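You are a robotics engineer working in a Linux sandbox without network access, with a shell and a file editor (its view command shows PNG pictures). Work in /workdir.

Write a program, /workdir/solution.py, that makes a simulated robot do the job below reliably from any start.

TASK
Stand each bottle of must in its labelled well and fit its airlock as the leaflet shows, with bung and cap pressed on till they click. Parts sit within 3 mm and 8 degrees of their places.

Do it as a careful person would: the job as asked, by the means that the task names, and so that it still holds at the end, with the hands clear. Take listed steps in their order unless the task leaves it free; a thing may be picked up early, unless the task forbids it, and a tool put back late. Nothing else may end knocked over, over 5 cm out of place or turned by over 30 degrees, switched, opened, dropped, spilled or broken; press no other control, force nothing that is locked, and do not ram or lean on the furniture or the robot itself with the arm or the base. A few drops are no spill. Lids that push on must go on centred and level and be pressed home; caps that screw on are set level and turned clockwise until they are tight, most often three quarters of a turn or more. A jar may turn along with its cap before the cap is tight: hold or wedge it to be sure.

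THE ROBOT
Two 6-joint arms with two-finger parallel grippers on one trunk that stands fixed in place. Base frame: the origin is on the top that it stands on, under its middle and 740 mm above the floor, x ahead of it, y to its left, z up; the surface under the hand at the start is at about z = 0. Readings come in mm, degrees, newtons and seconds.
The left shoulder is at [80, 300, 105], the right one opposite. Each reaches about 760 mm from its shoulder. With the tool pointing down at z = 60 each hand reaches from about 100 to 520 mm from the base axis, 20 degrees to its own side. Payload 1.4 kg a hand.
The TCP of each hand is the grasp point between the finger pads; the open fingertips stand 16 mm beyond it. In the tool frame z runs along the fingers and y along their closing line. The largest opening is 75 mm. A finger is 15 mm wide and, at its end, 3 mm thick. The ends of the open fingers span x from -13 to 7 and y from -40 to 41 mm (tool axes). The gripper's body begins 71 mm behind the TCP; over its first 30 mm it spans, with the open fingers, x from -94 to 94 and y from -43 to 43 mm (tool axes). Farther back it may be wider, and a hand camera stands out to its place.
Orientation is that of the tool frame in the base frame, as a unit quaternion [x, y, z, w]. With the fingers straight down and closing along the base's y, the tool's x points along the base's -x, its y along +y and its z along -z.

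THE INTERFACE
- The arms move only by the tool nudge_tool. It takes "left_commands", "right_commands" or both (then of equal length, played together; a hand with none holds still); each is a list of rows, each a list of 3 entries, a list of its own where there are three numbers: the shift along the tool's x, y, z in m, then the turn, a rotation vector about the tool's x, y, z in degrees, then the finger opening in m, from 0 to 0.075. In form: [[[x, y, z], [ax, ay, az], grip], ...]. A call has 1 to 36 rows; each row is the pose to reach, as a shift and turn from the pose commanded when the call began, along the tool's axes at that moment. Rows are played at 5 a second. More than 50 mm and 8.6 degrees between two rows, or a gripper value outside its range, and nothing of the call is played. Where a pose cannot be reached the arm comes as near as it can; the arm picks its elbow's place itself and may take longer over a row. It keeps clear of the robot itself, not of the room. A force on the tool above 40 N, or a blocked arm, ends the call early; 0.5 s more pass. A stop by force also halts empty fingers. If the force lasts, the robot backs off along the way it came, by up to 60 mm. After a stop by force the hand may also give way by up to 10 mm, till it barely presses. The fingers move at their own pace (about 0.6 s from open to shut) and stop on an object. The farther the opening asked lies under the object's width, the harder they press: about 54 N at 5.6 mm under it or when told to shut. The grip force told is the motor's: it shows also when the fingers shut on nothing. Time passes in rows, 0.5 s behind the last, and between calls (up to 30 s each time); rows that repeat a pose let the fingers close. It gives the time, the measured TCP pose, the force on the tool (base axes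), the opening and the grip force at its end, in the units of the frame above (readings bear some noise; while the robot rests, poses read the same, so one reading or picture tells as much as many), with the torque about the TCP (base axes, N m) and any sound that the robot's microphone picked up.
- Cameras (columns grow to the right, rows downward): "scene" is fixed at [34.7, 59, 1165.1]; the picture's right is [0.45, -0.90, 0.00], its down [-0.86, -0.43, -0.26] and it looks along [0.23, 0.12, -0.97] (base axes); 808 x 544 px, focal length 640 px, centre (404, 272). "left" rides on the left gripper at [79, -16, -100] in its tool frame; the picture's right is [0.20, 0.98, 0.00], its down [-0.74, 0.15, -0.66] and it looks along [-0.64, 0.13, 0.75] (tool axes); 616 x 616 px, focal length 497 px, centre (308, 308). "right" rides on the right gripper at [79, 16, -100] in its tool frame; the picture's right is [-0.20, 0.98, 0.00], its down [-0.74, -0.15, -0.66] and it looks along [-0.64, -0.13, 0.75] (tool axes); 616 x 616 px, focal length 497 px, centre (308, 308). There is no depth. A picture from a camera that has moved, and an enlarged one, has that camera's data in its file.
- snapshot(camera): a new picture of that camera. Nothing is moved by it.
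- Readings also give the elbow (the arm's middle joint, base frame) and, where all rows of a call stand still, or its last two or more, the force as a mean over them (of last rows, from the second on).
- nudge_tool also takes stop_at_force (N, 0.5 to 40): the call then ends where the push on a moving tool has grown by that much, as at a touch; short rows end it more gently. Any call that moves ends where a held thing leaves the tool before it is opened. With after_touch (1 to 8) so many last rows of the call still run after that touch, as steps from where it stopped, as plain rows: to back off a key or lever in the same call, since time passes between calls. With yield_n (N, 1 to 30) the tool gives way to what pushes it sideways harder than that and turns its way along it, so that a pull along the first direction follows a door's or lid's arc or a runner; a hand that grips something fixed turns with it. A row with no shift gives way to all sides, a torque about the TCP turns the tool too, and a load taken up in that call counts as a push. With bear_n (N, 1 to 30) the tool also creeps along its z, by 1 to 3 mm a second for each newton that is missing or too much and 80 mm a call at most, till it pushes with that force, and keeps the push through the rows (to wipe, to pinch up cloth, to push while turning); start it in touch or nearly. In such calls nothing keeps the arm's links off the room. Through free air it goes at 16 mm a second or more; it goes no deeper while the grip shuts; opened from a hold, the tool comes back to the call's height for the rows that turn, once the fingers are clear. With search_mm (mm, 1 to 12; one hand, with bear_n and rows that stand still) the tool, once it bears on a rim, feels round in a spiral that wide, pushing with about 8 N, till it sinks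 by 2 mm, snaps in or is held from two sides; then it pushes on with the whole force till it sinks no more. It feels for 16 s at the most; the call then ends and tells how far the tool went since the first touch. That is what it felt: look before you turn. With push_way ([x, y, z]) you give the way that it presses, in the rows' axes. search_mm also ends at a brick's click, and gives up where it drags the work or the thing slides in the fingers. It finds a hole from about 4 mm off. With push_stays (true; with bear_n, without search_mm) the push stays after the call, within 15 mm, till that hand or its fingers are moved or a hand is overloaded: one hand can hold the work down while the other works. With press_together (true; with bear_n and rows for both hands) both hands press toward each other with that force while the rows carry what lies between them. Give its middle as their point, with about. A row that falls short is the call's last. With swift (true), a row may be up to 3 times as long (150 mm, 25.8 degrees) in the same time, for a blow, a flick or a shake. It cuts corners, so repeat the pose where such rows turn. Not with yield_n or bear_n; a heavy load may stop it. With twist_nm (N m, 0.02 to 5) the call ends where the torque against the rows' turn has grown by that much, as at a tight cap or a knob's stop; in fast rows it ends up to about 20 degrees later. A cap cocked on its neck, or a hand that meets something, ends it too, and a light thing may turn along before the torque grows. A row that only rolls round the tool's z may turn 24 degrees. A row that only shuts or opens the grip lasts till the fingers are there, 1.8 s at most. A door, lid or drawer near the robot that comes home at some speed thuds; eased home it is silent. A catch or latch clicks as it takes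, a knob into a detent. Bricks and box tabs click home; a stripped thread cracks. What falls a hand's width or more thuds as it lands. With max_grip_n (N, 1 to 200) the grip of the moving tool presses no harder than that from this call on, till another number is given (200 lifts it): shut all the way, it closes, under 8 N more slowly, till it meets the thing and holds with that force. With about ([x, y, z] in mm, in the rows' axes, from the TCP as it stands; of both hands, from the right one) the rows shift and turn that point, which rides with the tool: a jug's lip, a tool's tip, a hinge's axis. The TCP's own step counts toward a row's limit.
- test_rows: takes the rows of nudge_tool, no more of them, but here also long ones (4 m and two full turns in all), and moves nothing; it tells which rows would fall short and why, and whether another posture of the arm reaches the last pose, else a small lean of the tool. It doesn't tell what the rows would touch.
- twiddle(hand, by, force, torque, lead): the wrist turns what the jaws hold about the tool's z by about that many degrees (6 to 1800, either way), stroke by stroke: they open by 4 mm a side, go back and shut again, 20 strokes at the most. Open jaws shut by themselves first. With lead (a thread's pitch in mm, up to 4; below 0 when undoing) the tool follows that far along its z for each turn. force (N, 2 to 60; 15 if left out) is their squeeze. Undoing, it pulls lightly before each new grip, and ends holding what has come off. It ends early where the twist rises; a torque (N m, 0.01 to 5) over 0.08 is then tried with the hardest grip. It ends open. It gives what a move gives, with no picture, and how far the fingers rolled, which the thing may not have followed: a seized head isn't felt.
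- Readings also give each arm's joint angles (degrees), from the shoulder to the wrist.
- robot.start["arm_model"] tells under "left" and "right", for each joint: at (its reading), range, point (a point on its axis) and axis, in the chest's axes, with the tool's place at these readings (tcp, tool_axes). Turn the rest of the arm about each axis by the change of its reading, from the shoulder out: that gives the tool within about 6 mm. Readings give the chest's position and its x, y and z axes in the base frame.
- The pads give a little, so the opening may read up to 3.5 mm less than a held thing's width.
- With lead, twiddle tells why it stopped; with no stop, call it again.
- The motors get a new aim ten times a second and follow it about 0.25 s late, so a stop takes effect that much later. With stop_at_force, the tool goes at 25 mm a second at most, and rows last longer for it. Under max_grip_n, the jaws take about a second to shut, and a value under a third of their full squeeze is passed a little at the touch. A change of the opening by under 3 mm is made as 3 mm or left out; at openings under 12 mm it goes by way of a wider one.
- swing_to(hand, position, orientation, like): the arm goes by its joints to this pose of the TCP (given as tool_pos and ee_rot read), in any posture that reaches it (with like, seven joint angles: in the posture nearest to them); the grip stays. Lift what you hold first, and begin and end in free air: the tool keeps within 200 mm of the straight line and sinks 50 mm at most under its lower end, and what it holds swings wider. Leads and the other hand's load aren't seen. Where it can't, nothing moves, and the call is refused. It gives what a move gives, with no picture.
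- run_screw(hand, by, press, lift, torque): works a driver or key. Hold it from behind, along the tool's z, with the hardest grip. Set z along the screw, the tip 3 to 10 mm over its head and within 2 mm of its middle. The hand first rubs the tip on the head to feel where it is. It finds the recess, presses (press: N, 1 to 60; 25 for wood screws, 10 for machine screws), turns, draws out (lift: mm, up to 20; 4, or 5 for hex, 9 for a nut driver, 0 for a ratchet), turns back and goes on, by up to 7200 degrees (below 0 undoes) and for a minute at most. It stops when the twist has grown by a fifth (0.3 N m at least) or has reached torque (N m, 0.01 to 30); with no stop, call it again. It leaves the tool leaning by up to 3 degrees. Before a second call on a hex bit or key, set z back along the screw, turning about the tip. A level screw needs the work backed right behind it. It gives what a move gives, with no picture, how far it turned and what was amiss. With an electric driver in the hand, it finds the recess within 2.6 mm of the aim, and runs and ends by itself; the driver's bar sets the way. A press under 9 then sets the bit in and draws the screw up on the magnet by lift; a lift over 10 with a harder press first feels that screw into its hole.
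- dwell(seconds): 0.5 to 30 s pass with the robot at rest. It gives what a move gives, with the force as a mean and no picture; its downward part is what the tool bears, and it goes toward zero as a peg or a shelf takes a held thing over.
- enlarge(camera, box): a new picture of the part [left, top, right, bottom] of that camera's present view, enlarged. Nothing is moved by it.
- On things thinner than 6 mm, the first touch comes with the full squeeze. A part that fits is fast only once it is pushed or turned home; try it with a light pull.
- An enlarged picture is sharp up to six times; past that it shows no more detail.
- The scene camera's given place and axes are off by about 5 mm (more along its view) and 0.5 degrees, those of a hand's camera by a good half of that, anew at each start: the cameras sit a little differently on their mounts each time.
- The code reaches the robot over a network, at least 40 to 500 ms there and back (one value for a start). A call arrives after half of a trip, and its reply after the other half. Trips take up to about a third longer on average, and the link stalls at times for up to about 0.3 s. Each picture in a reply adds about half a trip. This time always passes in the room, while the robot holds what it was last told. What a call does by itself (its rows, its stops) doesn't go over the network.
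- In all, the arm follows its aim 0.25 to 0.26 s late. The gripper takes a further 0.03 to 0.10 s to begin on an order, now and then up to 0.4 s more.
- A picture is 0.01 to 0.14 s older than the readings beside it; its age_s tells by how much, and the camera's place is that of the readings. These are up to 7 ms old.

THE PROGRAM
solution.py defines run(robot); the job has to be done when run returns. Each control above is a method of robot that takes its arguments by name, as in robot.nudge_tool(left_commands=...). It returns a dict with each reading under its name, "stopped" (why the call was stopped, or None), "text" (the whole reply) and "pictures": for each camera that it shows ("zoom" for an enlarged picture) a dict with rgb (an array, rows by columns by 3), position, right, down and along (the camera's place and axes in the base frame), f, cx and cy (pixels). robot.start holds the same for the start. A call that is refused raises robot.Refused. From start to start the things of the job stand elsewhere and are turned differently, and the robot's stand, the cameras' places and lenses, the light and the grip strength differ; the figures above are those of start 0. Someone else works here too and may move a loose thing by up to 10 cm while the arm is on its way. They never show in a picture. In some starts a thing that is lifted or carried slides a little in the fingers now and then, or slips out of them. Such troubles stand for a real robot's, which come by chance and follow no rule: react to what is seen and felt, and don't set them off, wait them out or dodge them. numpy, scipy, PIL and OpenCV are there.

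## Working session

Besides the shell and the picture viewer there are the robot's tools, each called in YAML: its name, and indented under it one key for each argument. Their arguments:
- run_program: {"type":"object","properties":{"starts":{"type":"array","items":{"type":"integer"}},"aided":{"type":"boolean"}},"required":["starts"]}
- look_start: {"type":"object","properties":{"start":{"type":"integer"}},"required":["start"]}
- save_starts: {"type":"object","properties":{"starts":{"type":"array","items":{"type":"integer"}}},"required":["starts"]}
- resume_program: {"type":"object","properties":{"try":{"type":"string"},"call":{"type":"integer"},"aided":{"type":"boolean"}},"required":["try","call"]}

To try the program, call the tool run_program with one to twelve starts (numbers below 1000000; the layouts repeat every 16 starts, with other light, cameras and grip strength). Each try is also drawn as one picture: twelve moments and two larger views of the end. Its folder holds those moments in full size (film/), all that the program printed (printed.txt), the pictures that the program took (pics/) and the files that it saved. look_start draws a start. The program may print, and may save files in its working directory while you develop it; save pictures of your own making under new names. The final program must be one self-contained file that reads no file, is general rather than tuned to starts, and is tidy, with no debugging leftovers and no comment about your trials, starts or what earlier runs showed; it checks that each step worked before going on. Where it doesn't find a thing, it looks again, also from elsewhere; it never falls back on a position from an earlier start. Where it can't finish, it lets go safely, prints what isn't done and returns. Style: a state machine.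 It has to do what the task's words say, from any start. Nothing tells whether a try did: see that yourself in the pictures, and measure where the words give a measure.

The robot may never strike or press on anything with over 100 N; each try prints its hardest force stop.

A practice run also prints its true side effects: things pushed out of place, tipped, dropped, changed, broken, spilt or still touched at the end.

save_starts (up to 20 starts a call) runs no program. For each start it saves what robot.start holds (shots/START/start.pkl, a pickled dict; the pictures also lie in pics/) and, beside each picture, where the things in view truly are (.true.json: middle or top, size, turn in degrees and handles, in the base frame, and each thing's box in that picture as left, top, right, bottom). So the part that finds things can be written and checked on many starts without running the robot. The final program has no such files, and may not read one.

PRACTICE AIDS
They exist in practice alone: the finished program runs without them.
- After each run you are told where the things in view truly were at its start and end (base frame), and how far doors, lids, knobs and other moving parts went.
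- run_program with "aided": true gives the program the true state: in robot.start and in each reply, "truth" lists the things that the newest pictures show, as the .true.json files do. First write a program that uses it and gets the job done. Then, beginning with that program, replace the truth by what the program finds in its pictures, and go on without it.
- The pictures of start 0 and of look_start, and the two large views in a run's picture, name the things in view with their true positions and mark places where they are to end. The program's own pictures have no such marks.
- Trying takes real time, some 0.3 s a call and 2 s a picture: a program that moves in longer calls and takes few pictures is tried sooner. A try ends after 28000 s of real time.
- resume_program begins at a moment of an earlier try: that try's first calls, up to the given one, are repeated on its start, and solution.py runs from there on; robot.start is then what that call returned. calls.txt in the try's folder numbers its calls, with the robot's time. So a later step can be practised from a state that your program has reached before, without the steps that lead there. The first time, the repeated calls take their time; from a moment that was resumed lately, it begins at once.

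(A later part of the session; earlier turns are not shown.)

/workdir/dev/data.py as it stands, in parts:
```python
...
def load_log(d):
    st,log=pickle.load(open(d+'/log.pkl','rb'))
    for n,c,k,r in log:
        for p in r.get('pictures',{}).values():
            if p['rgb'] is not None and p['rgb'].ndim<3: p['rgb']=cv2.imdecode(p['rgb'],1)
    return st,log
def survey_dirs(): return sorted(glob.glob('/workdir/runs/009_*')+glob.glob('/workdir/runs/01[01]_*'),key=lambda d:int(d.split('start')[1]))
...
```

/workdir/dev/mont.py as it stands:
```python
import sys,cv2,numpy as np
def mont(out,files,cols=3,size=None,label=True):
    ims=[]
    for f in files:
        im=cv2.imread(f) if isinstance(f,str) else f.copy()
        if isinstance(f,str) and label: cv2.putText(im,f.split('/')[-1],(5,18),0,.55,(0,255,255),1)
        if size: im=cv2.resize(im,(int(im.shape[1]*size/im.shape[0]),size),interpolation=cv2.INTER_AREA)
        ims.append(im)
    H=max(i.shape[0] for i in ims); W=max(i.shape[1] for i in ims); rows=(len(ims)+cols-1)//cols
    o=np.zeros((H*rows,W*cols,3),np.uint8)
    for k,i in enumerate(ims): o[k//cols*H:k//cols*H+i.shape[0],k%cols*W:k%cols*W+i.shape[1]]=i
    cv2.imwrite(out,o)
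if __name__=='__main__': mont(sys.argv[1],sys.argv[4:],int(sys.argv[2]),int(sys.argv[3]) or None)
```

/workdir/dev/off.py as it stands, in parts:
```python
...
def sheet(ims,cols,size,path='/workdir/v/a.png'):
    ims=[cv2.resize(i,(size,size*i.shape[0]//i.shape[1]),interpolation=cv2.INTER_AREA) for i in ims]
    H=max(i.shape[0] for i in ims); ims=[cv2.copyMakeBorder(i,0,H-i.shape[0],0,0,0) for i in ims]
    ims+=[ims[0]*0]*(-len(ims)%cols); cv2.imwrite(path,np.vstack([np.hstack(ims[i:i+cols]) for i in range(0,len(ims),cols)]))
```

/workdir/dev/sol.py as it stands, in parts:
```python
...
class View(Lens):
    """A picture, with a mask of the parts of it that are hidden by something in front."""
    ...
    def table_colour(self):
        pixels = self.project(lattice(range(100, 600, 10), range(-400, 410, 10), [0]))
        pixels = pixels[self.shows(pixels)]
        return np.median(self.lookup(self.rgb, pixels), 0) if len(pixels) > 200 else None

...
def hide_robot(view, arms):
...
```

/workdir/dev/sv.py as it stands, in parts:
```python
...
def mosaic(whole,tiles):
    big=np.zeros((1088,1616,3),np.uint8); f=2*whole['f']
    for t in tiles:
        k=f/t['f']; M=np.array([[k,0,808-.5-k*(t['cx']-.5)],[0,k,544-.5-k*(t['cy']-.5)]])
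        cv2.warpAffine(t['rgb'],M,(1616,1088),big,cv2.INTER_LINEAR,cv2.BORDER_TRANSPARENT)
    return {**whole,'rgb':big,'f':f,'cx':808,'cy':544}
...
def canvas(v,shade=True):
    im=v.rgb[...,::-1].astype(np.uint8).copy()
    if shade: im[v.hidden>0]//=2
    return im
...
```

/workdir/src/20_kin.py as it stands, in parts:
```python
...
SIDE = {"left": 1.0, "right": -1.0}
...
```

```bash
cd /workdir; cat src/70_plan.py src/75_grasp.py
```

```text
# ---------------------------------------------------------------------------------------------
# Finding room for the arms
# ---------------------------------------------------------------------------------------------

REST = np.array([0.0, -30.0, 85.0, -10.0, 90.0, 0.0])
MAST = beads([0, 0, 20, 55], [-60, 0, 700, 40], 14)
TRANSIT_GAP = 28.0


def base_balls(hand):
    return beads([*arm_root(hand)[:2], 25, 42], [*arm_root(hand), 48], 3)


def balls_of(shape, pose):
    """A row of balls that covers a turned shape."""
    if shape is BOTTLE:
        balls = np.vstack([beads([0, 0, 22, 36], [0, 0, 80, 34], 3), [[0, 0, 128, 20]]])
    else:
        end = min(shape.top / 2, 0.8 * shape.radius)
        balls = beads([0, 0, end, 1.1 * shape.radius], [0, 0, shape.top - end, 1.1 * shape.radius], 3)
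    return np.hstack([pose.apply(balls[:, :3]), balls[:, 3:]])


class Room:
    """The obstacles for one arm: things, the table, the walls, the mast and the other arm."""

    def __init__(self, hand, things, other_joints, sides, offset):
        """offset: how far the arm's readings lie off the map."""
        self.hand, self.sides, self.offset = hand, sides, offset
        other = OTHER[hand]
        centres, radii = body_balls(other, other_joints, hand_balls(other, WIDE_OPEN)[::3])
        self.balls = np.vstack([MAST, base_balls(other), np.column_stack([centres, radii + 4])])
        self.blocks = [thing for thing in things if isinstance(thing.shape, Block)]
        posts = [[0.0, 0.0, 50.0, 40.0]]
        for thing in things:
            if thing.shape is RACK:
                posts += [[*thing.pose.apply([x, 0, 0])[:2], 13, 30] for x in (-70, 0, 70)]
            elif thing in self.blocks:
                continue
            elif thing.lying:
                posts += [[x, y, r, z + r] for x, y, z, r in balls_of(thing.shape, thing.pose)]
            elif thing.shape is BOTTLE:
                posts += [[*thing.middle[:2], r, thing.pose.pos[2] + top] for r, top in ((30, 102), (17, 142))]
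            else:
                posts.append([*thing.middle[:2], thing.shape.radius, thing.pose.pos[2] + thing.shape.top])
        self.posts = np.array(posts, float)

    def distances(self, centres):
        """From each point to the nearest obstacle other than the table."""
        centres = centres - self.offset
        x, y, z = (centres[..., k, None].astype(np.float32) for k in range(3))
        px, py, radius, top = self.posts.T.astype(np.float32)
        out, up = np.hypot(x - px, y - py) - radius, z - top
        nearest = np.where(np.minimum(out, up) > 0, np.hypot(out, up), np.maximum(out, up)).min(-1)
        bx, by, bz, radius = self.balls.T.astype(np.float32)
        nearest = np.minimum(nearest, (np.sqrt((x - bx) ** 2 + (y - by) ** 2 + (z - bz) ** 2) - radius).min(-1))
        for thing in self.blocks:
            local = thing.pose.local(centres)
            over = abs(local) - thing.shape.size * [0.5, 0.5, 1.0]
            distance = norm(np.maximum(over, 0)) + np.minimum(over.max(-1), 0)
            if thing.shape is EASEL:
                foot, top = easel_face([0], (0, 1))
                distance = np.maximum(distance, (local - foot) @ np.cross([1, 0, 0], unit(top - foot)))
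            nearest = np.minimum(nearest, distance)
        return np.minimum(nearest, np.minimum(self.sides[1] - centres[..., 1], centres[..., 1] - self.sides[0]))

    def gap(self, q, tool_balls, low=False):
        """The least gap round an arm for joint angles (..., 6); low lets fingers and load near the table."""
        centres, radii = body_balls(self.hand, q, tool_balls)
        floor = centres[..., 2] - self.offset[2] - radii + 4
        if low:
            floor[..., :FINGER_BALLS] += 22 * (tool_balls[:FINGER_BALLS, 2] > -25)
            floor[..., HAND_BALLS:len(tool_balls)] = np.inf
        gaps = np.minimum(self.distances(centres) - radii, floor).min(-1)
        count, upper = len(tool_balls), slice(len(tool_balls), len(tool_balls) + 5)
        base = base_balls(self.hand)
        own = np.concatenate([np.broadcast_to(base[:, :3], centres.shape[:-2] + (3, 3)), centres[..., upper, :]], -2)
        apart = norm(centres[..., :count, None, :] - own[..., None, :, :]) - radii[:count, None]
        return np.minimum(gaps, (apart - np.concatenate([base[:, 3], radii[upper]])).min((-1, -2)))

    def open_to(self, eyes, points):
        """Whether each of the points (n, 3) is in plain sight of each of the eyes (..., 3)."""
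        shares = np.linspace(0.06, 0.9, 9)[:, None, None]
        return (self.distances(points + shares * (eyes[..., None, None, :] - points)) > 0).all(-2)


def wrist_offset(hand, q):
    """How far ahead of the arm's first axis its wrist lies; the arm is hard to steer near zero."""
    pivot, wrist = links(hand, q)[2]
    ahead = about(2, -SIDE[hand] * q[..., 0])[..., 0]
    return ((pivot + WRIST * wrist[..., 2] - arm_root(hand)) * ahead).sum(-1)


def usable(hand, q, room=3.0):
    return (joint_room(q) > room) & (np.nan_to_num(wrist_offset(hand, q)) > 65)


def between(start, goal, step=3.0):
    return np.linspace(start, goal, int(abs(goal - start).max() / step) + 2)


def route(room, start, goal, tool_balls, upright=None):
    """Joint corners from start to goal through free air (a lazily checked road map), or None.
    upright: a direction in tool axes that has to keep pointing up."""
    hand, random = room.hand, np.random.default_rng(0)
    ends = [forward(hand, q) for q in (start, goal)]
    end_gaps = [room.gap(q, tool_balls) for q in (start, goal)]

    def free(q):
        pos, rot = links(hand, q)[3]
        wanted = np.min([np.minimum(gap - 3 + 0.2 * norm(pos - end.pos), TRANSIT_GAP)
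                         for end, gap in zip(ends, end_gaps)], 0)
        fine = (room.gap(q, tool_balls) > wanted) & (wrist_offset(hand, q) > 55)
        return fine if upright is None else fine & ((rot @ upright)[:, 2] > np.cos(np.radians(14)))

    count = 500
    bearing, far = random.uniform(-110, 110, count), random.uniform(170, 520, count)
    spots = arm_root(hand) + (level(bearing) * far).T + UP * random.uniform(60, 330, (count, 1))
    if upright is None:
        turns = tool_rot(bearing + random.normal(0, 15, count), random.uniform(25, 90, count))
    else:
        turns = tool_rot(bearing + random.normal(0, 20, count), np.degrees(np.arctan2(-upright[0], -upright[2])))
    nodes = [inverse(hand, spots, turns)]
    for end in ends:
        inward = unit((arm_root(hand) - end.pos) * [1, 1, 0])
        moves = lattice((-40, 0, 40, 90), [0], (30, 60, 100, 150, 200))
        nodes.insert(0, inverse(hand, end.pos + moves[:, :1] * inward + moves * UP, np.tile(end.rot, (len(moves), 1, 1))))
    nodes = np.vstack(nodes)
    nodes = nodes[usable(hand, nodes)]
    nodes = np.vstack([start, goal, nodes[free(nodes)][:160]])
    lengths = norm((nodes[:, None] - nodes) * [1.5, 1.2, 1, 0.6, 0.5, 0.3]) + 8
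    checked = set()
    for _ in range(600):
        total, previous = dijkstra(lengths, indices=1, return_predecessors=True)
        if np.isinf(total[0]):
            return None
        path = [0]
        while path[-1] != 1:
            path.append(previous[path[-1]])
        for a, b in zip(path, path[1:]):
            if (a, b) not in checked and not free(between(nodes[a], nodes[b])).all():
                lengths[a, b] = lengths[b, a] = 0.0
                break
            checked.add((a, b))
        else:
            return nodes[path]
    return None


def timed(corners, speed):
    """Rows along the corners that ease in and out at each; speed is in degrees a row."""
    rows = []
    for start, goal in zip(corners, corners[1:]):
        count = int(1.3 * (abs(goal - start) * [1.2, 1.2, 1.2, 0.8, 0.7, 0.7]).max() / speed) + 2
        share = np.arange(1, count + 1) / count
        rows += list(start + (share - 0.6 * np.sin(2 * np.pi * share) / (2 * np.pi))[:, None] * (goal - start))
    return np.array(rows)


def viewpoints(room, camera, tool_balls, points, facing=None):
    """Joint angles from which a hand's camera sees most of the points, best first, each with its rating.
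    facing: the normal of the face on which they lie."""
    random, count = np.random.default_rng(1), 4000
    bearing = random.uniform(-180, 180, count) if facing is None else heading(facing) + random.uniform(-70, 70, count)
    rise, far = np.radians(random.uniform(25, 80, count)), random.uniform(230, 400, count)
    away = (level(bearing) * np.cos(rise)).T + np.sin(rise)[:, None] * UP
    rot = tool_rot(bearing + 180 + random.normal(0, 10, count), 62 - np.degrees(rise) + random.normal(0, 5, count))
    rot = rot @ about(0, random.normal(0, 12, count))
    eyes = points.mean(0) + far[:, None] * away
    q = inverse(room.hand, eyes - rot @ camera.mount.pos, rot)
    fine = np.flatnonzero(usable(room.hand, q, 8.0))[:500]
    fine = fine[room.gap(q[fine], tool_balls) > 35]
    q, eyes, rot = q[fine], eyes[fine], rot[fine]
    lens = camera.lens(Pose(np.zeros(3)))
    pixels = lens.project((points - eyes[:, None]) @ rot + camera.mount.pos)
    seen = lens.inside(pixels, 30) & (pixels[..., 1] < lens.project(FINGERTIP)[1] - 30) & room.open_to(eyes, points)
    squareness = 1.0 if facing is None else np.clip(away[fine] @ facing / 0.5, 0, 1)
    rating = seen.mean(1) * squareness - far[fine] / 3000 - abs(q[:, 5]) / 2000
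    return [(rating[k], q[k]) for k in np.argsort(-rating)]


# ---------------------------------------------------------------------------------------------
# The pieces, and the ways in which a hand can meet them
# ---------------------------------------------------------------------------------------------

@dataclass(frozen=True, eq=False)
class Piece:
    """How a piece is held and how it sits on what is below it."""
    shape: object
    pad: tuple              # the point of the pads (tool x, z) that holds it
    height: float           # the place on its axis that lies there
    width: float
    squeeze: float          # N
    seat: float             # its foot's height over the bottle's foot
    entry: float            # how far over its seat it first meets the piece below
    clear: float            # how far over its seat it passes everything below
    shown: object           # what shows of it when it is seated
    below: object           # what shows of the piece below
    weight: float = 0.1     # N
    clicks: bool = False

    @property
    def opening(self):
        return self.width + 18.0

    def grip(self, tilt):
        """Its pose in tool axes when its axis and the fingers make this angle."""
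        rot = tool_rot(0.0, tilt).T
        return Pose(np.array([self.pad[0], 0.0, self.pad[1]]) - self.height * rot[:, 2], rot)


STEPS = ("bottle", "bung", "cup", "bell", "cap")
PIECES = {
    **dict.fromkeys(FLAVOURS, Piece(BOTTLE, (-3, 3), 137, 33, 60, 0, 28, 28, BOTTLE, HOLDER, weight=4.5)),
    "bung": Piece(BUNG, (0, 12), 25.5, 32, 25, 126, 16, 16, BUNG, BOTTLE, clicks=True),
    "cup": Piece(CUP, (-2, 6), 43, 34, 25, 134, 20, 20, Portion(CUP, 20), BUNG),
    "bell": Piece(BELL, (0, 12), 29.5, 19, 20, 168.3, 30, 30, Portion(BELL, 20), Portion(CUP, 20)),
    "cap": Piece(CAP, (-1, 9), 16.5, 41, 25, 182, 8, 20, CAP, Portion(CUP, 20, 10), clicks=True),
}
TILTS = np.arange(-56, 141, 7)
SPINS = np.arange(-180.0, 180.0, 7.5)
STAND_OFF, RETREAT = 80.0, 45.0

# The tool's ways from a stance: (up, back on the level, back along the fingers, gap needed there).
PICK_MOVES = ((0, 0, 0, 2), (0, 0, 30, 4), (45, 0, 0, 4), (0, 0, STAND_OFF, 12))


def fit_moves(piece):
    return (0, 0, 0, 3), (0, 0, RETREAT, 4), (piece.clear + 10, 0, 0, 4), (piece.clear + 20, 45, 0, 10)


def backward(rot):
    """The level direction from the fingers towards the camera."""
    return unit(np.cross(UP, rot[..., 1]))


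@dataclass
class Stance:
    """The tool's pose when a hand holds a piece at some place, and how awkward that is."""
    hand: str
    tilt: float
    tool: Pose
    cost: float


def stances(room, piece, part, moves, tilts=TILTS, spins=SPINS):
    """The best stance for each tilt at which the hand can meet a piece, by (hand, tilt)."""
    hand, moves = room.hand, np.array(moves, float)
    grips = [piece.grip(tilt).inverse() for tilt in tilts]
    spun = part.rot @ about(2, spins)
    pos = np.vstack([part.pos + room.offset + spun @ grip.pos for grip in grips])
    rot = np.vstack([spun @ grip.rot for grip in grips])
    shifts = moves[:, 0, None, None] * UP + moves[:, 1, None, None] * backward(rot) - moves[:, 2, None, None] * rot[..., 2]
    q = inverse(hand, pos + shifts, np.broadcast_to(rot, shifts.shape + (3,)))
    fine = usable(hand, q, 5.0).all(0) & (abs(rot[:, 2, 1]) < 0.15) & (rot[:, 2, 2] < 0.2)
    if not fine.any():
        return {}
    q, pos, rot, tilt = q[:, fine], pos[fine], rot[fine], np.repeat(tilts, len(spins))[fine]
    spare = (room.gap(q, hand_balls(hand, piece.opening), low=True) - moves[:, 3:]).min(0)
    eyes = (pos + shifts[[0, -1]][:, fine]) + rot @ hand_balls(hand, 0)[-1, :3]
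    heights = np.linspace(max(piece.height - 45, 4), piece.shape.top, 3)
    hidden = 1 - room.open_to(eyes, part.along(heights[:, None]) + room.offset).mean((0, 2))
    cost = ((np.maximum(16 - spare, 0) / 5) ** 2 + (np.maximum(16 - joint_room(q).min(0), 0) / 6) ** 2 + 8 * hidden
            + ((q[0, :, 4] - 90) / 35) ** 2 + (q[0, :, 5] / 70) ** 2 + (rot[:, 2, 1] / 0.1) ** 2)
    found = {}
    for k in np.argsort(-cost):
        if spare[k] > 0:
            found[hand, tilt[k]] = Stance(hand, tilt[k], Pose(pos[k], rot[k]), cost[k])
    return found
```

```bash
cd /workdir; cat src/77_world.py src/78_choose.py src/80_hand.py
```

```text
# ---------------------------------------------------------------------------------------------
# The map of the table
# ---------------------------------------------------------------------------------------------

TABLE = lattice(range(30, 720, 3), range(-780, 880, 3), [0])


def spaced(points, step):
    return points[(np.round(points[:, :2]) % step == 0).all(1)]


def overhead_view(link, arms):
    """The scene camera's picture at twice its size, pieced together, with the robot masked."""
    whole = link.picture("scene")
    size = np.array(whole["rgb"].shape[1::-1])
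    centre, rgb = 2 * np.array([whole["cx"], whole["cy"]]), np.zeros((*(2 * size[::-1]), 3), np.uint8)
    for corner in itertools.product((0.0, 0.455), repeat=2):
        tile = link.picture("scene", [*(corner * size), *(np.add(corner, 0.545) * size)])
        zoom = 2 * whole["f"] / tile["f"]
        shift = centre - 0.5 - zoom * (np.array([tile["cx"], tile["cy"]]) - 0.5)
        cv2.warpAffine(tile["rgb"], np.column_stack([zoom * np.eye(2), shift]), (2 * size).tolist(), rgb,
                       cv2.INTER_LINEAR, cv2.BORDER_TRANSPARENT)
    view = View({**whole, "rgb": rgb, "f": 2 * whole["f"], "cx": centre[0], "cy": centre[1]})
    hide_robot(view, arms)
    view.tint = view.table_colour()
    return view


def hide_robot(view, arms):
    balls = [MAST]
    for arm in arms:
        balls += [np.column_stack(body_balls(arm.hand, arm.joints, hand_balls(arm.hand, WIDE_OPEN))),
                  base_balls(arm.hand)]
    for ball in np.vstack(balls):
        if view.eye.local(ball[:3])[2] > 60:
            cv2.circle(view.hidden, view.project(ball[:3]).astype(int).tolist(),
                       int(1.1 * (ball[3] + 10) * view.scale(ball[:3])), 1, -1)


def parking_places(hand, eye):
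    """Joint angles that hold an arm high over its own side, and the places that each hides from eye."""
    q = np.array(list(itertools.product(range(-50, 51, 25), range(-60, 1, 15), range(35, 161, 25),
                                        range(-70, 51, 30), [90], [0])), float)
    centres, radii = body_balls(hand, q, hand_balls(hand, WIDE_OPEN)[::3])
    x, y, z = centres[..., 0], centres[..., 1] * SIDE[hand], centres[..., 2]
    fine = ((x - radii > -300) & (x + radii < 480) & (y - radii > 90) & (y + radii < 415)).all(1)
    fine &= ((z - radii)[:, :16] > 290).all(1) & usable(hand, q) & (q[:, 1:4].sum(1) > 15)
    offsets = centres[fine] - eye
    along = offsets @ unit(spaced(TABLE, 30) + 20 * UP - eye).T
    return q[fine], (norm(offsets)[..., None] ** 2 - along ** 2 < (radii[:, None] + 15) ** 2).any(1)


class World:
    """What stands where: the holder with what is built in its wells, and everything else."""

    def __init__(self):
        self.holder = None
        self.others = []
        self.wells = {}
        self.built = dict.fromkeys(FLAVOURS, 0)
        self.misses = []
        self.unseen = spaced(TABLE, 30)

    def name(self, flavour, step):
        return STEPS[step] if step else flavour

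    def seat(self, flavour, step):
        height = WELL_FLOOR + PIECES[self.name(flavour, step)].seat
        return Pose(self.holder.pose.apply([self.wells[flavour], 0, height]))

    def stack(self, flavour):
        return [Thing(self.name(flavour, step), self.seat(flavour, step)) for step in range(self.built[flavour])]

    def things(self, without=None):
        """Everything but one loose thing, or but the stack of one flavour."""
        stacks = [thing for flavour in FLAVOURS if flavour != without for thing in self.stack(flavour)]
        return [thing for thing in [self.holder, *self.others, *stacks] if thing not in (None, without)]

    def loose(self, name):
        return [thing for thing in self.others if thing.name == name]

    def expected(self, name):
        """How many things of this name should lie about."""
        used = sum(self.name(flavour, step) == name for flavour in FLAVOURS for step in range(self.built[flavour]))
        return KINDS[name].count - used

    def missing(self):
        names = [name for name in PIECES if len(self.loose(name)) < self.expected(name)]
        return names + ["holder"] * (self.holder is None)

    def sides(self):
        """The range of y that is known to be free of walls."""
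        places = [0.0] + [thing.pose.pos[1] for thing in self.things() if thing.name in PIECES]
        return min(-430.0, min(places) - 130), max(430.0, max(places) + 130)

    def trust(self, thing):
        """Things that a hand has looked for in vain count less."""
        return thing.quality * 0.6 ** sum(name == thing.name and norm(place - thing.middle) < 20
                                          for name, place in self.misses)

    def review(self, view, places=TABLE):
        """Brings the map up to date with a view of these places."""
        places = places[view.inside(view.project(places))]
        self.follow_holder(view, spaced(places, 6))
        view.hide([cloud for flavour in FLAVOURS for cloud in self.stack_hulls(flavour)], 8)
        if not self.loose("leaflet"):
            self.others += detect(view, [KINDS["leaflet"]], lattice(range(540, 800, 12), range(-504, 620, 12), [0]))[:1]
        view.hide([easel.pose.apply(easel_face((-210, 210), (0, 1))) for easel in self.loose("leaflet")], 4)
        hidden = view.hidden.copy()
        view.hide(self.holder.hulls() if self.holder else [])
        self.merge(view, detect(view, [KINDS["rack"]], spaced(places, 6), 0.2), ["rack"])
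        view.hidden = hidden
        self.merge(view, detect(view, [KINDS[name] for name in FLAVOURS if self.expected(name)], places, 0.15), FLAVOURS)
        view.hide([cloud for name in FLAVOURS for thing in self.loose(name) for cloud in thing.hulls()], 2)
        kinds = [kind for kind in PART_KINDS if self.expected(kind.name)]
        self.merge(view, detect(view, kinds, places, 0.25), STEPS[1:])
        around = view.project(self.unseen[:, None] + arc(20, 15, count=6))
        self.unseen = self.unseen[~view.shows(around).all(1)]

    def stack_hulls(self, flavour):
        return [cloud for thing in self.stack(flavour) for cloud in thing.hulls()]

    def follow_holder(self, view, places):
        if self.holder is not None:
            hidden = view.hidden.copy()
            view.hide([cloud for flavour in FLAVOURS for cloud in self.stack_hulls(flavour)], 4)
            result = fit(view, HOLDER, self.holder.pose, view.doubt, (6.0, 4.0, 3.0, 2.0, 1.2, 0.8))
            view.hidden = hidden
            if result.sight < 0.2:
                return
            if result.support > 0.5:
                self.holder.pose = Pose(result.pose.pos * [1, 1, 0], about(2, heading(result.pose.rot[:, 0])))
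                return
        for thing in detect(view, [KINDS["holder"]], places, 0.25)[:1]:
            if self.holder is not None and thing.pose.rot[:, 0] @ self.holder.pose.rot[:, 0] < 0:
                thing.pose = thing.pose @ Pose(np.zeros(3), about(2, 180.0))
            self.holder = thing

    def merge(self, view, found, names):
        """Keeps the likeliest of the things found and of those known before."""
        for name in names:
            things = [thing for thing in found if thing.name == name]
            for old in self.loose(name):
                self.others.remove(old)
                same = [thing for thing in things if norm(thing.middle - old.middle) < 14 and thing.lying == old.lying]
                if same:
                    same[0].quality = max(same[0].quality, old.quality)
                    continue
                if view.shows(view.project(np.vstack(old.hulls()))).mean() > 0.9:
                    old.quality *= 0.5
                if old.quality > 0.15:
                    things.append(old)
            self.others += sorted(things, key=self.trust, reverse=True)[:self.expected(name)]


# ---------------------------------------------------------------------------------------------
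# Choosing the next move
# ---------------------------------------------------------------------------------------------

RELAY_COST = 14.0


@dataclass
class Move:
    """A thing goes from one stance to another: onto the stack of a flavour, or to a spot on the table."""
    thing: Thing
    pick: Stance
    put: Stance
    goal: Pose
    flavour: str
    cost: float


class Planner:
    def __init__(self, world, hands):
        self.world, self.hands = world, hands
        self.tried = []

    def room(self, side, without=None, parked=False):
        other = REST if parked else self.hands[OTHER[side]].arm.joints
        return Room(side, self.world.things(without), other, self.world.sides(), self.hands[side].offset)

    def ways(self, piece, pose, without, moves, **options):
        """The stances of both hands at a place; those that have failed there cost more."""
        found = {}
        for side in SIDE:
            found.update(stances(self.room(side, without, parked=True), piece, pose, moves, **options))
        for failed in self.tried:
            for stance in found.values():
                distance, angle = failed.tool.apart(stance.tool)
                stance.cost += 5.0 * (failed.hand == stance.hand and distance < 25 and angle < 12)
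        return found

    def seatings(self, flavour, step):
        piece = PIECES[self.world.name(flavour, step)]
        found = self.ways(piece, self.world.seat(flavour, step), flavour, fit_moves(piece),
                          tilts=TILTS[(TILTS > 10) & (TILTS < 96)])
        for stance in found.values():
            stance.cost += min(((stance.tilt - 32) / 12) ** 2, 6.0)
        return found

    def urgent_first(self, flavours, step):
        """The stacks in the order of how much harder they get once the others have grown."""
        def cost(flavour):
            return min([stance.cost for stance in self.seatings(flavour, step).values()], default=99.0)

        built, losses = self.world.built, {}
        for flavour in flavours:
            now = cost(flavour)
            self.world.built = {**built, **{other: step + 1 for other in flavours if other != flavour}}
            losses[flavour] = cost(flavour) - now + 0.1 * now
            self.world.built = built
        return sorted(flavours, key=losses.get, reverse=True)

    def spots(self, thing):
        """Free places on the table, well apart, those that both arms reach easily first."""
        low, high = self.world.sides()
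        places = lattice(range(130, 560, 20), np.arange(low + 130, high - 129, 20), [15])
        room = Room("left", self.world.things(thing), REST, (low, high), np.zeros(3))
        space = room.distances(places)
        reaches = np.array([norm(places - arm_root(side)) for side in SIDE])
        cost = (np.maximum(110 - space, 0) + 0.5 * np.maximum(reaches.max(0) - 440, 0)
                + np.maximum(260 - reaches.min(0), 0))
        cost[space < thing.shape.radius + 30] = np.inf
        chosen = []
        while len(chosen) < 10 and np.isfinite(cost.min()):
            chosen.append(places[cost.argmin()] * [1, 1, 0])
            cost[norm(places - places[cost.argmin()]) < 75] = np.inf
        return chosen

    def relays(self, thing):
        """The poses in which a thing could be set down and taken anew, each with its stances."""
        piece, rests = PIECES[thing.name], [Pose(np.zeros(3))]
        if thing.lying and thing.name in LYING:
            rests += [Pose(np.zeros(3), about(2, yaw)) @ LYING[thing.name].rest for yaw in range(0, 360, 45)]
        poses = [rest.shifted(spot) for spot in self.spots(thing) for rest in rests]
        return [(pose, self.ways(piece, pose, thing, PICK_MOVES, spins=SPINS[::2])) for pose in poses]

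    def best_move(self, thing, picks, flavour, seatings, step):
        """The direct move of a thing, or None."""
        goal = self.world.seat(flavour, step)
        moves = [Move(thing, picks[key], seatings[key], goal, flavour, picks[key].cost + seatings[key].cost)
                 for key in picks if key in seatings]
        return min(moves, key=lambda move: move.cost, default=None)

    def relayed_move(self, thing, picks, seatings):
        """The first move of the best way by one or more spots on the table, or None."""
        relays = [(pose, ways) for pose, ways in self.relays(thing) if ways]
        remaining, moves = {key: stance.cost for key, stance in seatings.items()}, []
        for _ in range(3):
            onward = [min([ways[key].cost + remaining[key] for key in ways if key in remaining], default=np.inf)
                      for _, ways in relays]
            for (pose, ways), rest in zip(relays, onward):
                for key, put in ways.items():
                    cost = put.cost + RELAY_COST + rest
                    remaining[key] = min(remaining.get(key, np.inf), cost)
                    if key in picks and np.isfinite(cost):
                        moves.append(Move(thing, picks[key], put, pose, None, picks[key].cost + cost))
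        return min(moves, key=lambda move: move.cost, default=None)

    def choose(self, flavours, step):
        """The next move towards giving these stacks the piece of this step, or None."""
        for flavour in self.urgent_first(flavours, step):
            name, seatings = self.world.name(flavour, step), self.seatings(flavour, step)
            picks = {thing: self.ways(PIECES[name], thing.pose, thing, PICK_MOVES) for thing in self.world.loose(name)}
            moves = [self.best_move(thing, picks[thing], flavour, seatings, step) for thing in picks]
            if seatings and not any(move and move.cost < RELAY_COST for move in moves):
                moves += [self.relayed_move(thing, picks[thing], seatings) for thing in picks if picks[thing]]
            if any(moves):
                return min(filter(None, moves), key=lambda move: move.cost + 4 * (1 - self.world.trust(move.thing)))
        return None


# ---------------------------------------------------------------------------------------------
# A hand that steers by its camera
# ---------------------------------------------------------------------------------------------

def surroundings(shape, pose, margin):
    """Points that frame a shape with some room round it."""
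    cloud = pose.apply(np.vstack(shape.hulls()))
    return np.vstack([cloud + margin * way for way in np.vstack([np.eye(3), -np.eye(3)])])


def carried_to(tool, held, goal):
    """The tool pose nearest in turn to tool that puts a held thing (in tool axes) on goal's axis and foot."""
    rot = aligning((tool @ held).axis, goal.axis) @ tool.rot
    return Pose(goal.pos - rot @ held.pos, rot)


def backed(tool, distance):
    return tool.shifted(-distance * tool.axis)


class Hand:
    def __init__(self, link, side):
        self.side = side
        self.arm = Arm(link, side)
        self.camera = HandCamera(self.arm)
        self.load = None

    def balls(self):
        balls = hand_balls(self.side, self.arm.opening)
        return balls if self.load is None else np.vstack([balls, balls_of(self.load.shape, self.load.pose)])

    def travel(self, room, goal):
        """Goes through free air to joint angles."""
        full = self.load is not None and self.load.shape is BOTTLE
        corners = route(room, self.arm.joints, goal, self.balls(), self.load.pose.axis if full else None)
        if corners is None:
            raise Setback(f"no free way for the {self.side} arm")
        self.arm.follow(timed(corners, 4.0 if full else 6.0))

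    def sight(self, shape, pose, spread):
        view = self.camera.look(surroundings(shape, pose, spread + 2))
        return locate(view, shape, pose, spread)
```

```bash
cd /workdir; cat dev/devlog.py dev/x_common.py dev/x1.py dev/x3.py dev/t7.py dev/off.py dev/build.py dev/last.sh dev/sv.py; ls; ls runs 2>/dev/null | head -50
```

```text
# ---- development logging ----
import sys, pickle, builtins, time as _time
sys.path.insert(0,'/workdir/dev')
np.set_printoptions(precision=2,suppress=True,linewidth=170)
_LOG=[]; _out=open('dev.txt','w'); _N=[0]
def say(*a): builtins.print('[%d]'%_N[0],*a,file=_out,flush=True)
_call=Link.call
def _logged(self,control,**k):
    _N[0]+=1
    try: r=_call(self,control,**k)
    except Exception as e: say('EXC',control,repr(e)); raise
    d=dict(r)
    if 'pictures' in d: d['pictures']={c:{**p,'rgb':cv2.imencode('.png',p['rgb'])[1] if KEEP_PICS else None} for c,p in d['pictures'].items()}
    _LOG.append((_N[0],control,k,d))
    if 'left_tool_pos' in r:
        extra=[l for l in r['text'].split('\n') if not l.startswith(('left_','right_','chest','time_s','left joints','right joints','head pan'))]
        if extra or r['stopped']: say('   text:',r['stopped'],extra)
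    return r
KEEP_PICS=True
Link.call=_logged
def save_log(robot):
    pickle.dump((robot.start,_LOG),open('log.pkl','wb'))
def truth(link,name=None):
    for n,c,k,r in _LOG[::-1]:
        if 'truth' in r: return [t for t in r['truth'] if name is None or name in t['name']]
    return [t for t in link.robot.start.get('truth',[]) if name is None or name in t['name']]
# ---- experiment helpers ----
NM={'bottle holder':'holder','airlock holder':'rack','leaflet':'leaflet','rubber bung':'bung','airlock cup':'cup','airlock bell':'bell','airlock cap':'cap','plum must bottle':'plum','grape must bottle':'grape','quince must bottle':'quince'}
import json,os
def true_things(L):
    out=[]
    for u in L:
        n=NM[u['name']]; c=np.array(u['centre'])
        out.append(Thing(n,Pose(c-[0,0,u['size'][2]/2],about(2,u['yaw']))))
    return out
_locate=locate; DRAW=[False]; _last=[None,None]
def locate(view,shape,pose,*a,**k):
    r=_locate(view,shape,pose,*a,**k)
    if DRAW[0] and hasattr(view,'tool'):
        if _last[0] is not view.rgb:
            im=np.clip(view.rgb[...,::-1]*1.2,0,255).astype(np.uint8); _last[:]=view.rgb,im
        im=_last[1]
        px=traced(view,shape,r.pose,max(9/view.scale(r.pose.pos),.3))[1]
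        for p in px[view.shows(px)]: cv2.circle(im,tuple(np.round(p*8).astype(int).tolist()),9,(0,255,0),-1,cv2.LINE_AA,3)
        o=im[::-1,::-1].copy(); cv2.putText(o,'s%.2f'%r.support,(5,50),0,.7,(0,255,255),2); os.makedirs('fit',exist_ok=True); cv2.imwrite('fit/%04d.jpg'%_N[0],o)
    return r
def show(tag,r): say(tag,'pos',r.pose.pos,'lean',np.degrees(r.pose.axis[:2]),'sup %.2f sight %.2f'%(r.support,r.sight))
def tr(link,name,near=None):
    ts=truth(link,name)
    if near is not None and ts: ts=[min(ts,key=lambda t:norm((np.array(t['centre'])-near)[:2]))]
    return [(t['centre'],t['tilt']) for t in ts]
class X:
    def __init__(s,robot,layout):
        s.robot=robot; s.L=Link(robot); s.H={h:Hand(s.L,h) for h in SIDE}
        s.T=true_things(json.load(open('/workdir/dev/layouts.json'))[str(layout)])
    def begin(s):
        for h,H in s.H.items():
            v=H.camera.look(); v.hide([c for t in s.T for c in t.hulls()],10); H.camera.tint=v.table_colour(); say('tint',H.camera.tint)
            a=H.arm; P=a.pose; ax=links(h,a.joints)[2][1][:,1]
            a.play([P.shifted([0,0,20]),Pose(P.pos+[0,0,150],turn(-45*ax)@P.rot)]); a.hold(3)
            say('calib',H.camera.calibrate(),H.camera.mount.pos-H.camera.told.pos)
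            a.follow(timed([a.joints,REST],6))
        DRAW[0]=True
    def room(s,h,skip=()): return Room(h,[t for t in s.T if t not in skip],s.H['left' if h=='right' else 'right'].arm.joints,(-700,600))
    def get(s,name,near=None): return min([t for t in s.T if t.name==name],key=lambda t:0 if near is None else norm(t.pose.pos[:2]-near))
    def pick(s,h,t,tilt,force=200):
        H=s.H[h]; a=H.arm; hold=HOLDS[t.name]; kind=KINDS[t.name]; g=hold.pose(tilt)
        st=stance(s.room(h,[t]),t.name,t.pose,tilt,[(0,0,0),(0,0,40),(0,0,STAND_OFF),(50,0,0)],hold.opening)
        a.grip=hold.opening; H.travel(s.room(h),a.solve(backed(st.tool,STAND_OFF)))
        r=H.sight(kind.shape,t.pose,25); show('standoff',r)
        for d in (30,0,0,0):
            goal=carried_to(st.tool,g,r.pose); a.glide(backed(goal,d)); r=H.sight(kind.shape,r.pose,5); show('d%d'%d,r)
            e=a.pose.local(r.pose.along(hold.height))-g.along(hold.height); say('  err in tool',e,'ang',angle_between((a.pose@g).axis,r.pose.axis))
            if d==0 and norm(e)<2: break
        a.set_grip(0,max_grip_n=force); a.hold(4); say('shut',a.opening,a.reading('grasp_force'))
        r=H.sight(kind.shape,r.pose,4); show('shut',r); held=a.pose.inverse()@r.pose; say('  held',held.along(hold.height),np.degrees(held.axis),'nominal',g.along(hold.height),np.degrees(g.axis))
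        a.lever=held.along(hold.height); a.weight=4.5 if t.shape is BOTTLE else 0.1; a.load_changed(); p0=a.pose; a.glide(a.pose.shifted([0,0,50])); say('lift',a.pose.pos-p0.pos,a.force)
        r=H.sight(kind.shape,a.pose@held,4); show('lifted',r); held=a.pose.inverse()@r.pose; say('  held',held.along(hold.height),np.degrees(held.axis),a.opening,tr(s.L,t.name,t.pose.pos))
        s.T.remove(t); H.load=Thing(t.name,held); H.tilt=tilt
    def servo(s,h,shape,P,seat,gaps,first=20,depth=40):
        H=s.H[h]; a=H.arm; part=H.load
        for k,gap in enumerate(list(gaps)+[None]):
            pts=np.vstack([surroundings(part.shape,a.pose@part.pose,3),P.apply(arc(22+(first if k==0 else 3),shape.top+5)),P.apply(arc(22+(first if k==0 else 3),shape.top-depth))])
            v=H.camera.look(pts); r=locate(v,part.shape,v.tool@part.pose,2); part.pose=v.tool.inverse()@r.pose
            v.hide(Thing(part.name,r.pose).hulls(),.7); f=locate(v,shape,P,first if k==0 else 4,3 if k==0 else 1); P=f.pose
            say('servo rel',P.local(r.pose.pos)-[0,0,seat],'ang',np.degrees((r.pose.axis@P.rot)[:2]),'sup %.2f %.2f'%(r.support,f.support),'held',part.pose.along(part.shape.top/2),np.degrees(part.pose.axis[:2]),'target',P.along(seat),np.degrees(P.axis[:2]))
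            if gap is None: return P
            a.glide(carried_to(a.pose,part.pose,Pose(P.along(seat+gap),P.rot)),8)
    def press(s,h,P,seat,forces,name):
        H=s.H[h]; a=H.arm; goal=carried_to(a.pose,H.load.pose,Pose(P.along(seat),P.rot)); q=a.solve(goal)
        a.glide(goal,4)
        for F in forces:
            a.play([a.command(q,F*P.axis)]*4); say(F,'F',a.force,'rel',P.local((a.pose@H.load.pose).pos)-[0,0,seat],'dq',a.joints-q,tr(s.L,name,P.pos),tr(s.L,'grape'))
    def save(s,tag):
        st={h:(vars(H.arm).copy(),vars(H.camera).copy(),H.load,getattr(H,'tilt',0)) for h,H in s.H.items()}
        for v in st.values(): v[0].pop('link'); v[1].pop('arm')
        enc=lambda o:('P',o.pos,o.rot) if isinstance(o,Pose) else ('T',o.name,enc(o.pose)) if isinstance(o,Thing) else {k:enc(v) for k,v in o.items()} if isinstance(o,dict) else [enc(v) for v in o] if isinstance(o,(list,tuple)) else o
        pickle.dump(enc([st,s.T]),open(tag+'.pkl','wb')); say('SAVED',tag)
    def load(s,path):
        dec=lambda o:Pose(*o[1:]) if isinstance(o,tuple) and o[0]=='P' else Thing(o[1],dec(o[2])) if isinstance(o,tuple) else {k:dec(v) for k,v in o.items()} if isinstance(o,dict) else [dec(v) for v in o] if isinstance(o,list) else o
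        st,s.T=dec(pickle.load(open('/workdir/runs/'+path+'.pkl','rb')))
        for h,H in s.H.items(): vars(H.arm).update(st[h][0]); vars(H.camera).update(st[h][1]); H.load,H.tilt=st[h][2:]
        DRAW[0]=True
def run(robot):
  x=X(robot,12); 
  try:
    x.begin(); h='left'; H=x.H[h]; a=H.arm; hol=x.get('holder')
    b=x.get('grape'); x.pick(h,b,30)
    well=Pose(hol.pose.apply([0,0,10]))
    st=stance(x.room(h,[hol]),'grape',well,30,[(0,0,0),(55,0,0),(55,90,0),(0,0,50)],59)
    back=unit(st.tool.rot[:,0]*[1,1,0]); P=hol.pose
    H.travel(x.room(h),a.solve(st.tool.shifted(60*UP+90*back)))
    for k,(d,z) in enumerate(((40,45),(0,40),(0,33),(0,None))):
        v=H.camera.look(); r=locate(v,BOTTLE,v.tool@H.load.pose,3); H.load.pose=v.tool.inverse()@r.pose; say('  in tool',H.load.pose.pos,r.support)
        v.hide(Thing('grape',r.pose).hulls(),1)
        f=locate(v,HOLDER,P,28 if k==0 else 3,3 if k==0 else .7); show('holder',f); P=f.pose
        say('  bottle in holder',P.local(r.pose.along(71)),'foot',P.local(r.pose.pos),'truth',hol.pose.local(tr(x.L,'grape')[0][0]))
        W=P@Pose(np.array([0,0,10.]))
        if z: a.glide(carried_to(a.pose,H.load.pose,Pose(W.along(z)+d*back,W.rot)))
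    x.save('over')
    for z in (15,-2):
        goal=carried_to(a.pose,H.load.pose,Pose(W.along(z),W.rot)); a.glide(goal,5)
        say('down',W.local((a.pose@H.load.pose).pos),'truth',hol.pose.local(tr(x.L,'grape')[0][0]),tr(x.L,'grape'),a.force)
    if W.local((a.pose@H.load.pose).pos)[2]>10: return
    q=a.joints; a.weight=0; a.play([a.command(q)]*4)
    a.set_grip(59); a.hold(3); a.glide(backed(a.pose,60)); say(tr(x.L,'grape')); x.T.append(Thing('grape',well)); H.load=None; x.save('placed')
    x.pick(h,x.get('bung',[267,270]),35)
    st=stance(x.room(h),'bung',Pose(well.along(126)),35,[(0,0,0),(50,0,0),(0,0,50)],58)
    H.travel(x.room(h),a.solve(st.tool.shifted(55*UP)))
    P=x.servo(h,BOTTLE,well,126,(32,24,18)); x.save('bung_over')
    x.press(h,P,126,(0,4,8,12,16,20,24,28,32,36,15,0),'bung')
    a.set_grip(58); a.hold(3); a.glide(backed(a.pose,50)); say(tr(x.L,'bung',well.pos)); H.load=None; H.sight(BUNG,Pose(P.along(126),P.rot),6); x.save('bung')
  finally: save_log(robot)
def run(robot):
  x=X(robot,12); x.load('018_start12/cup')
  try:
    h='right'; H=x.H[h]; a=H.arm; C=Pose(np.array([291.5,-24,144.]))
    x.pick(h,x.get('bell',[504,-91]),35,15)
    st=stance(x.room(h),'bell',Pose(C.along(45)),35,[(0,0,0),(50,0,0),(0,0,50)],45)
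    H.travel(x.room(h),a.solve(st.tool.shifted(45*UP)))
    P=x.servo(h,CUP,C,35,(40,32,20,10)); x.save('bell_over')
    x.press(h,P,35,(0,2,0),'bell')
    a.set_grip(45); a.hold(3); a.glide(backed(a.pose,40)); say(tr(x.L,'bell',C.pos)); H.load=None; r=H.sight(BELL,Pose(P.along(35),P.rot),8); show('bell',r); x.save('bell')
    x.pick(h,x.get('cap',[300,-253]),35,25)
    st=stance(x.room(h),'cap',Pose(C.along(46)),35,[(0,0,0),(50,0,0),(0,0,50)],66)
    H.travel(x.room(h),a.solve(st.tool.shifted(50*UP)))
    P=x.servo(h,CUP,C,46,(32,22,13)); x.save('cap_over')
    x.press(h,P,46,(0,4,8,12,16,20,24,28,32,15,0),'cap')
    a.set_grip(66); a.hold(3); a.glide(backed(a.pose,40)); say(tr(x.L,'cap',C.pos)); H.load=None; r=H.sight(CAP,Pose(P.along(46),P.rot),8); show('cap',r); x.save('cap')
  finally: save_log(robot)
from off import *
import sv,time
from types import SimpleNamespace as NS
# offline: map from the survey pictures, then the planner run through the whole job
only=[int(a) for a in sys.argv[1:]]
for d in sv.data.survey_dirs():
    s=int(d.split('start')[1])
    if only and s%16 not in only: continue
    st,log=sv.data.load_log(d); rd_=log[17][3]
    v=View(sv.mosaic(log[18][3]['pictures']['scene'],[r['pictures']['zoom'] for n,c,k,r in log[19:23]]))
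    hide_robot(v,[NS(hand=h,joints=np.delete(rd_[h+'_joint angles'],2)) for h in SIDE]); v.tint=v.table_colour()
    W=World(); t0=time.time(); W.review(v); L=sv.LAY[str(s%16)]; out=['L%d'%(s%16),'%.1fs'%(time.time()-t0),'missing',W.missing(),[n for n in('leaflet','rack') if not W.loose(n)]]
    for t in list(W.others):
        if t.name in PIECES and min([norm((np.array(u['centre'])-t.middle)[:2]) for u in L if sv.NM[u['name']]==t.name]+[99])>25: out+=['?%s %.2f'%(t.name,t.quality),t.middle[:2].astype(int)]
    for u in L:
        n=sv.NM[u['name']]; c=np.array(u['centre']); th=Thing(n,Pose(c-[0,0,u['size'][2]/2],about(2,u['yaw'])))
        if n=='holder': W.holder=th
        elif u['tilt']<45 and min([norm((c-t.middle)[:2]) for t in W.loose(n)]+[99])>40:
            if len(W.loose(n))>=KINDS[n].count: W.others.remove(min(W.loose(n),key=lambda t:t.quality))
            W.others.append(th)
    print(*out); W.wells=dict(zip(FLAVOURS,WELLS))
    P=Planner(W,{h:NS(offset=np.zeros(3),arm=NS(joints=REST)) for h in SIDE}); out=[]; t0=time.time()
    for k in range(25):
        step=min(W.built.values())
        if step==5: break
        m=P.choose([f for f in FLAVOURS if W.built[f]==step],step)
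        if m is None: out.append('STUCK %s %s'%(STEPS[step],[t.middle[:2].astype(int).tolist() for t in W.loose(STEPS[step])])); f=[f for f in FLAVOURS if W.built[f]==step][0]; W.built[f]+=1; continue
        W.others.remove(m.thing)
        if m.flavour: W.built[m.flavour]+=1
        else: W.others.append(Thing(m.thing.name,m.goal))
        out.append('%s%s:%s%d/%.0f+%.0f%s'%(m.thing.name[:3],'~'*int(m.thing.lying),m.pick.hand[0],m.pick.tilt,m.pick.cost,m.put.cost,'' if m.flavour else '>%s%s'%(m.goal.pos[:2].astype(int).tolist(),'~'*int(m.goal.axis[2]<.7))))
    print('   ',*out,'%.0fs'%(time.time()-t0),flush=True)
import sys; sys.path.insert(0,'/workdir/dev')
from sol import *
import pickle,json,glob
np.set_printoptions(precision=2,suppress=True,linewidth=170)
def rd(r,h): return Pose(np.array(r[h+'_tool_pos']),Rotation.from_quat(r[h+'_ee_rot']).as_matrix())
class Log:
    def __init__(s,run):
        s.start,L=pickle.load(open(glob.glob('/workdir/runs/%s*'%run)[0]+'/log.pkl','rb')); s.L={n:(c,k,r) for n,c,k,r in L}
    def pic(s,n):
        p=dict(list(s.L[n][2]['pictures'].values())[0]); p['rgb']=cv2.imdecode(p['rgb'],1); return p
    def readings(s,n):
        while n>0:
            if n in s.L and 'left_tool_pos' in s.L[n][2]: return s.L[n][2]
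            n-=1
        return s.start
    def view(s,n,mount_shift=(0,0,0),tint=None):
        h=s.L[n][1]['camera']; p=s.pic(n)
        if h=='scene': v=View(p); v.tint=tint; return v
        r=s.readings(n); tool=rd(r,h); eye=camera_pose(p)
        v=View(p,eye.shifted(tool.rot@np.array(mount_shift,float))); v.tool=tool; v.tint=None if tint is None else np.array(tint)
        v.doubt=np.array([10,10,8,3,3,8]); v.hide([tool.apply(c) for c in Fingers(r[h+'_opening']).hulls()],.7); return v
def draw(v,items,gain=1.2,flip=True):
    im=np.clip(v.rgb[...,::-1]*gain,0,255).astype(np.uint8)
    for shape,pose in items:
        px=traced(v,shape,pose,max(6/v.scale(pose.pos),.3))[1]
        for p in px[v.shows(px)]: cv2.circle(im,tuple(np.round(p*8).astype(int).tolist()),8,(0,255,0),-1,cv2.LINE_AA,3)
    return im[::-1,::-1].copy() if flip else im
def sheet(ims,cols,size,path='/workdir/v/a.png'):
    ims=[cv2.resize(i,(size,size*i.shape[0]//i.shape[1]),interpolation=cv2.INTER_AREA) for i in ims]
    H=max(i.shape[0] for i in ims); ims=[cv2.copyMakeBorder(i,0,H-i.shape[0],0,0,0) for i in ims]
    ims+=[ims[0]*0]*(-len(ims)%cols); cv2.imwrite(path,np.vstack([np.hstack(ims[i:i+cols]) for i in range(0,len(ims),cols)]))
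import glob,sys
def build(tail=None,out='/workdir/solution.py'):
    s=''.join(open(f).read() for f in sorted(glob.glob('/workdir/src/*.py')))
    if tail: s+='\n\n'+''.join(open('/workdir/dev/'+t).read()+'\n' for t in tail)
    open(out,'w').write(s.rstrip()+'\n')
if __name__=='__main__':
    build(None,'/workdir/dev/sol.py'); build(sys.argv[1:] or None)
#!/bin/bash
# usage: last.sh [skip lines] [n pictures] [cols] [size]
cd /workdir; rm -f v/a.png; d=$(ls -d runs/* | tail -1); echo $d; tail -n +${1:-1} $d/dev.txt; python3 dev/mont.py v/a.png ${3:-4} ${4:-400} $(ls $d/fit/*.jpg | tail -${2:-8})
import sys; sys.path.insert(0,'/workdir/dev')
from sol import *
import data,time
from mont import mont
np.set_printoptions(precision=2,suppress=True,linewidth=170)
LAY=data.layouts()
NM={'bottle holder':'holder','airlock holder':'rack','leaflet':'leaflet','rubber bung':'bung','airlock cup':'cup','airlock bell':'bell','airlock cap':'cap','plum must bottle':'plum','grape must bottle':'grape','quince must bottle':'quince'}
def mosaic(whole,tiles):
    big=np.zeros((1088,1616,3),np.uint8); f=2*whole['f']
    for t in tiles:
        k=f/t['f']; M=np.array([[k,0,808-.5-k*(t['cx']-.5)],[0,k,544-.5-k*(t['cy']-.5)]])
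        cv2.warpAffine(t['rgb'],M,(1616,1088),big,cv2.INTER_LINEAR,cv2.BORDER_TRANSPARENT)
    return {**whole,'rgb':big,'f':f,'cx':808,'cy':544}
def hide_arms(v,r):
    for h in SIDE:
        q=np.delete(r[h+'_joint angles'],2); C,R=body_balls(h,q,hand_balls(h,75)); C=np.vstack([C,arm_root(h),arm_root(h)-[0,0,60],[0,0,20]]); R=np.r_[R,50,45,55]
        for c,rr in zip(C,R):
            if v.eye.local(c)[2]>60: cv2.circle(v.hidden,tuple(v.project(c).astype(int).tolist()),int((rr+10)*v.scale(c)*1.1),1,-1)
def scenes():
    for d in data.survey_dirs():
        st,log=data.load_log(d); s=int(d.split('start')[1]); rd=log[17][3]
        v=View(mosaic(log[18][3]['pictures']['scene'],[r['pictures']['zoom'] for n,c,k,r in log[19:23]])); hide_arms(v,rd); v.tint=v.table_colour()
        yield s,v
def canvas(v,shade=True):
    im=v.rgb[...,::-1].astype(np.uint8).copy()
    if shade: im[v.hidden>0]//=2
    return im
def dots(im,px,col=(0,255,0),r=1):
    for p in px:
        if np.isfinite(p).all() and abs(p).max()<9000: cv2.circle(im,tuple(np.round(p*8).astype(int).tolist()),int(8*r),col,-1,cv2.LINE_AA,3)
    return im
dev
pics
runs
shots
solution.py
src
start0
v
002_start1
003_start1
004_start12
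005_start12
006_start0
006_start3
006_start4
006_start5
007_start0
007_start5
008_start16
008_start19
008_start20
008_start21
008_start23
008_start24
008_start25
008_start30
009_start16
009_start19
010_start17
010_start18
010_start20
010_start21
010_start22
010_start23
010_start24
010_start25
010_start26
010_start27
010_start28
010_start29
011_start30
011_start31
012_start12
013_start12
014_start12
015_start12
016_start12
017_start12
018_start12
019_start12
```

View /workdir/start0/pics/000_scene.png

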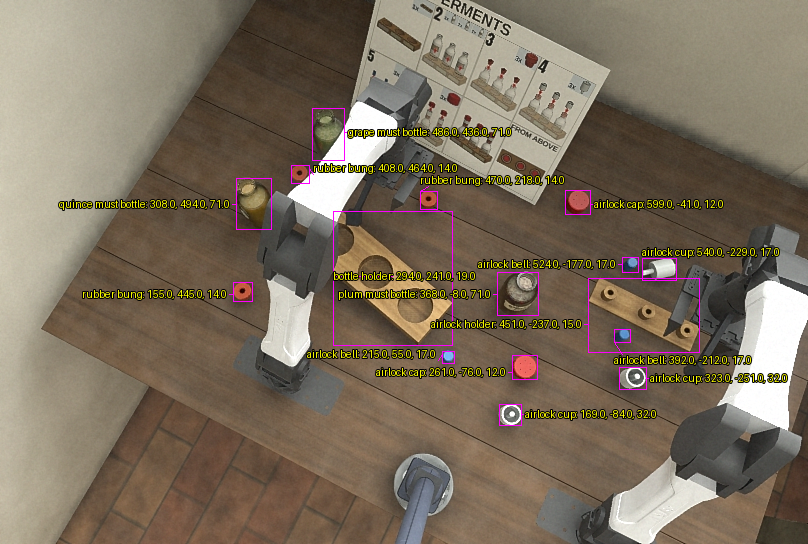

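```bash
cd /workdir; export OMP_NUM_THREADS=1 OPENBLAS_NUM_THREADS=1; python3 dev/build.py; cat > dev/t8.py <<'EOF'
from off import *
import sv
from types import SimpleNamespace as NS
ims=[]
for d in sv.data.survey_dirs():
    s=int(d.split('start')[1])
    if s%16 not in [int(a) for a in sys.argv[1:]]: continue
    st,log=sv.data.load_log(d); rd_=log[17][3]
    v=View(sv.mosaic(log[18][3]['pictures']['scene'],[r['pictures']['zoom'] for n,c,k,r in log[19:23]]))
    hide_robot(v,[NS(hand=h,joints=np.delete(rd_[h+'_joint angles'],2)) for h in SIDE])
    print(s,v.eye.pos,v.eye.axis,v.focal,v.table_colour())
    ims.append(sv.canvas(v))
sheet(ims,2,808)
EOF
python3 dev/t8.py 4 9 15 5
```

```text
20 [-94.3  -9.2 623.4] [ 0.47 -0.07 -0.88] 704.6 None
21 [   1.1 -173.4 1127.7] [ 0.27  0.07 -0.96] 1494.6 [97.78 79.9  62.8 ]
25 [ 46.3 485.2 976.8] [ 0.27 -0.43 -0.86] 928.2 [94.7  74.36 55.27]
31 [-85.   30.4 640.7] [ 0.62  0.25 -0.75] 621.0 [117.33 101.64  81.47]
```

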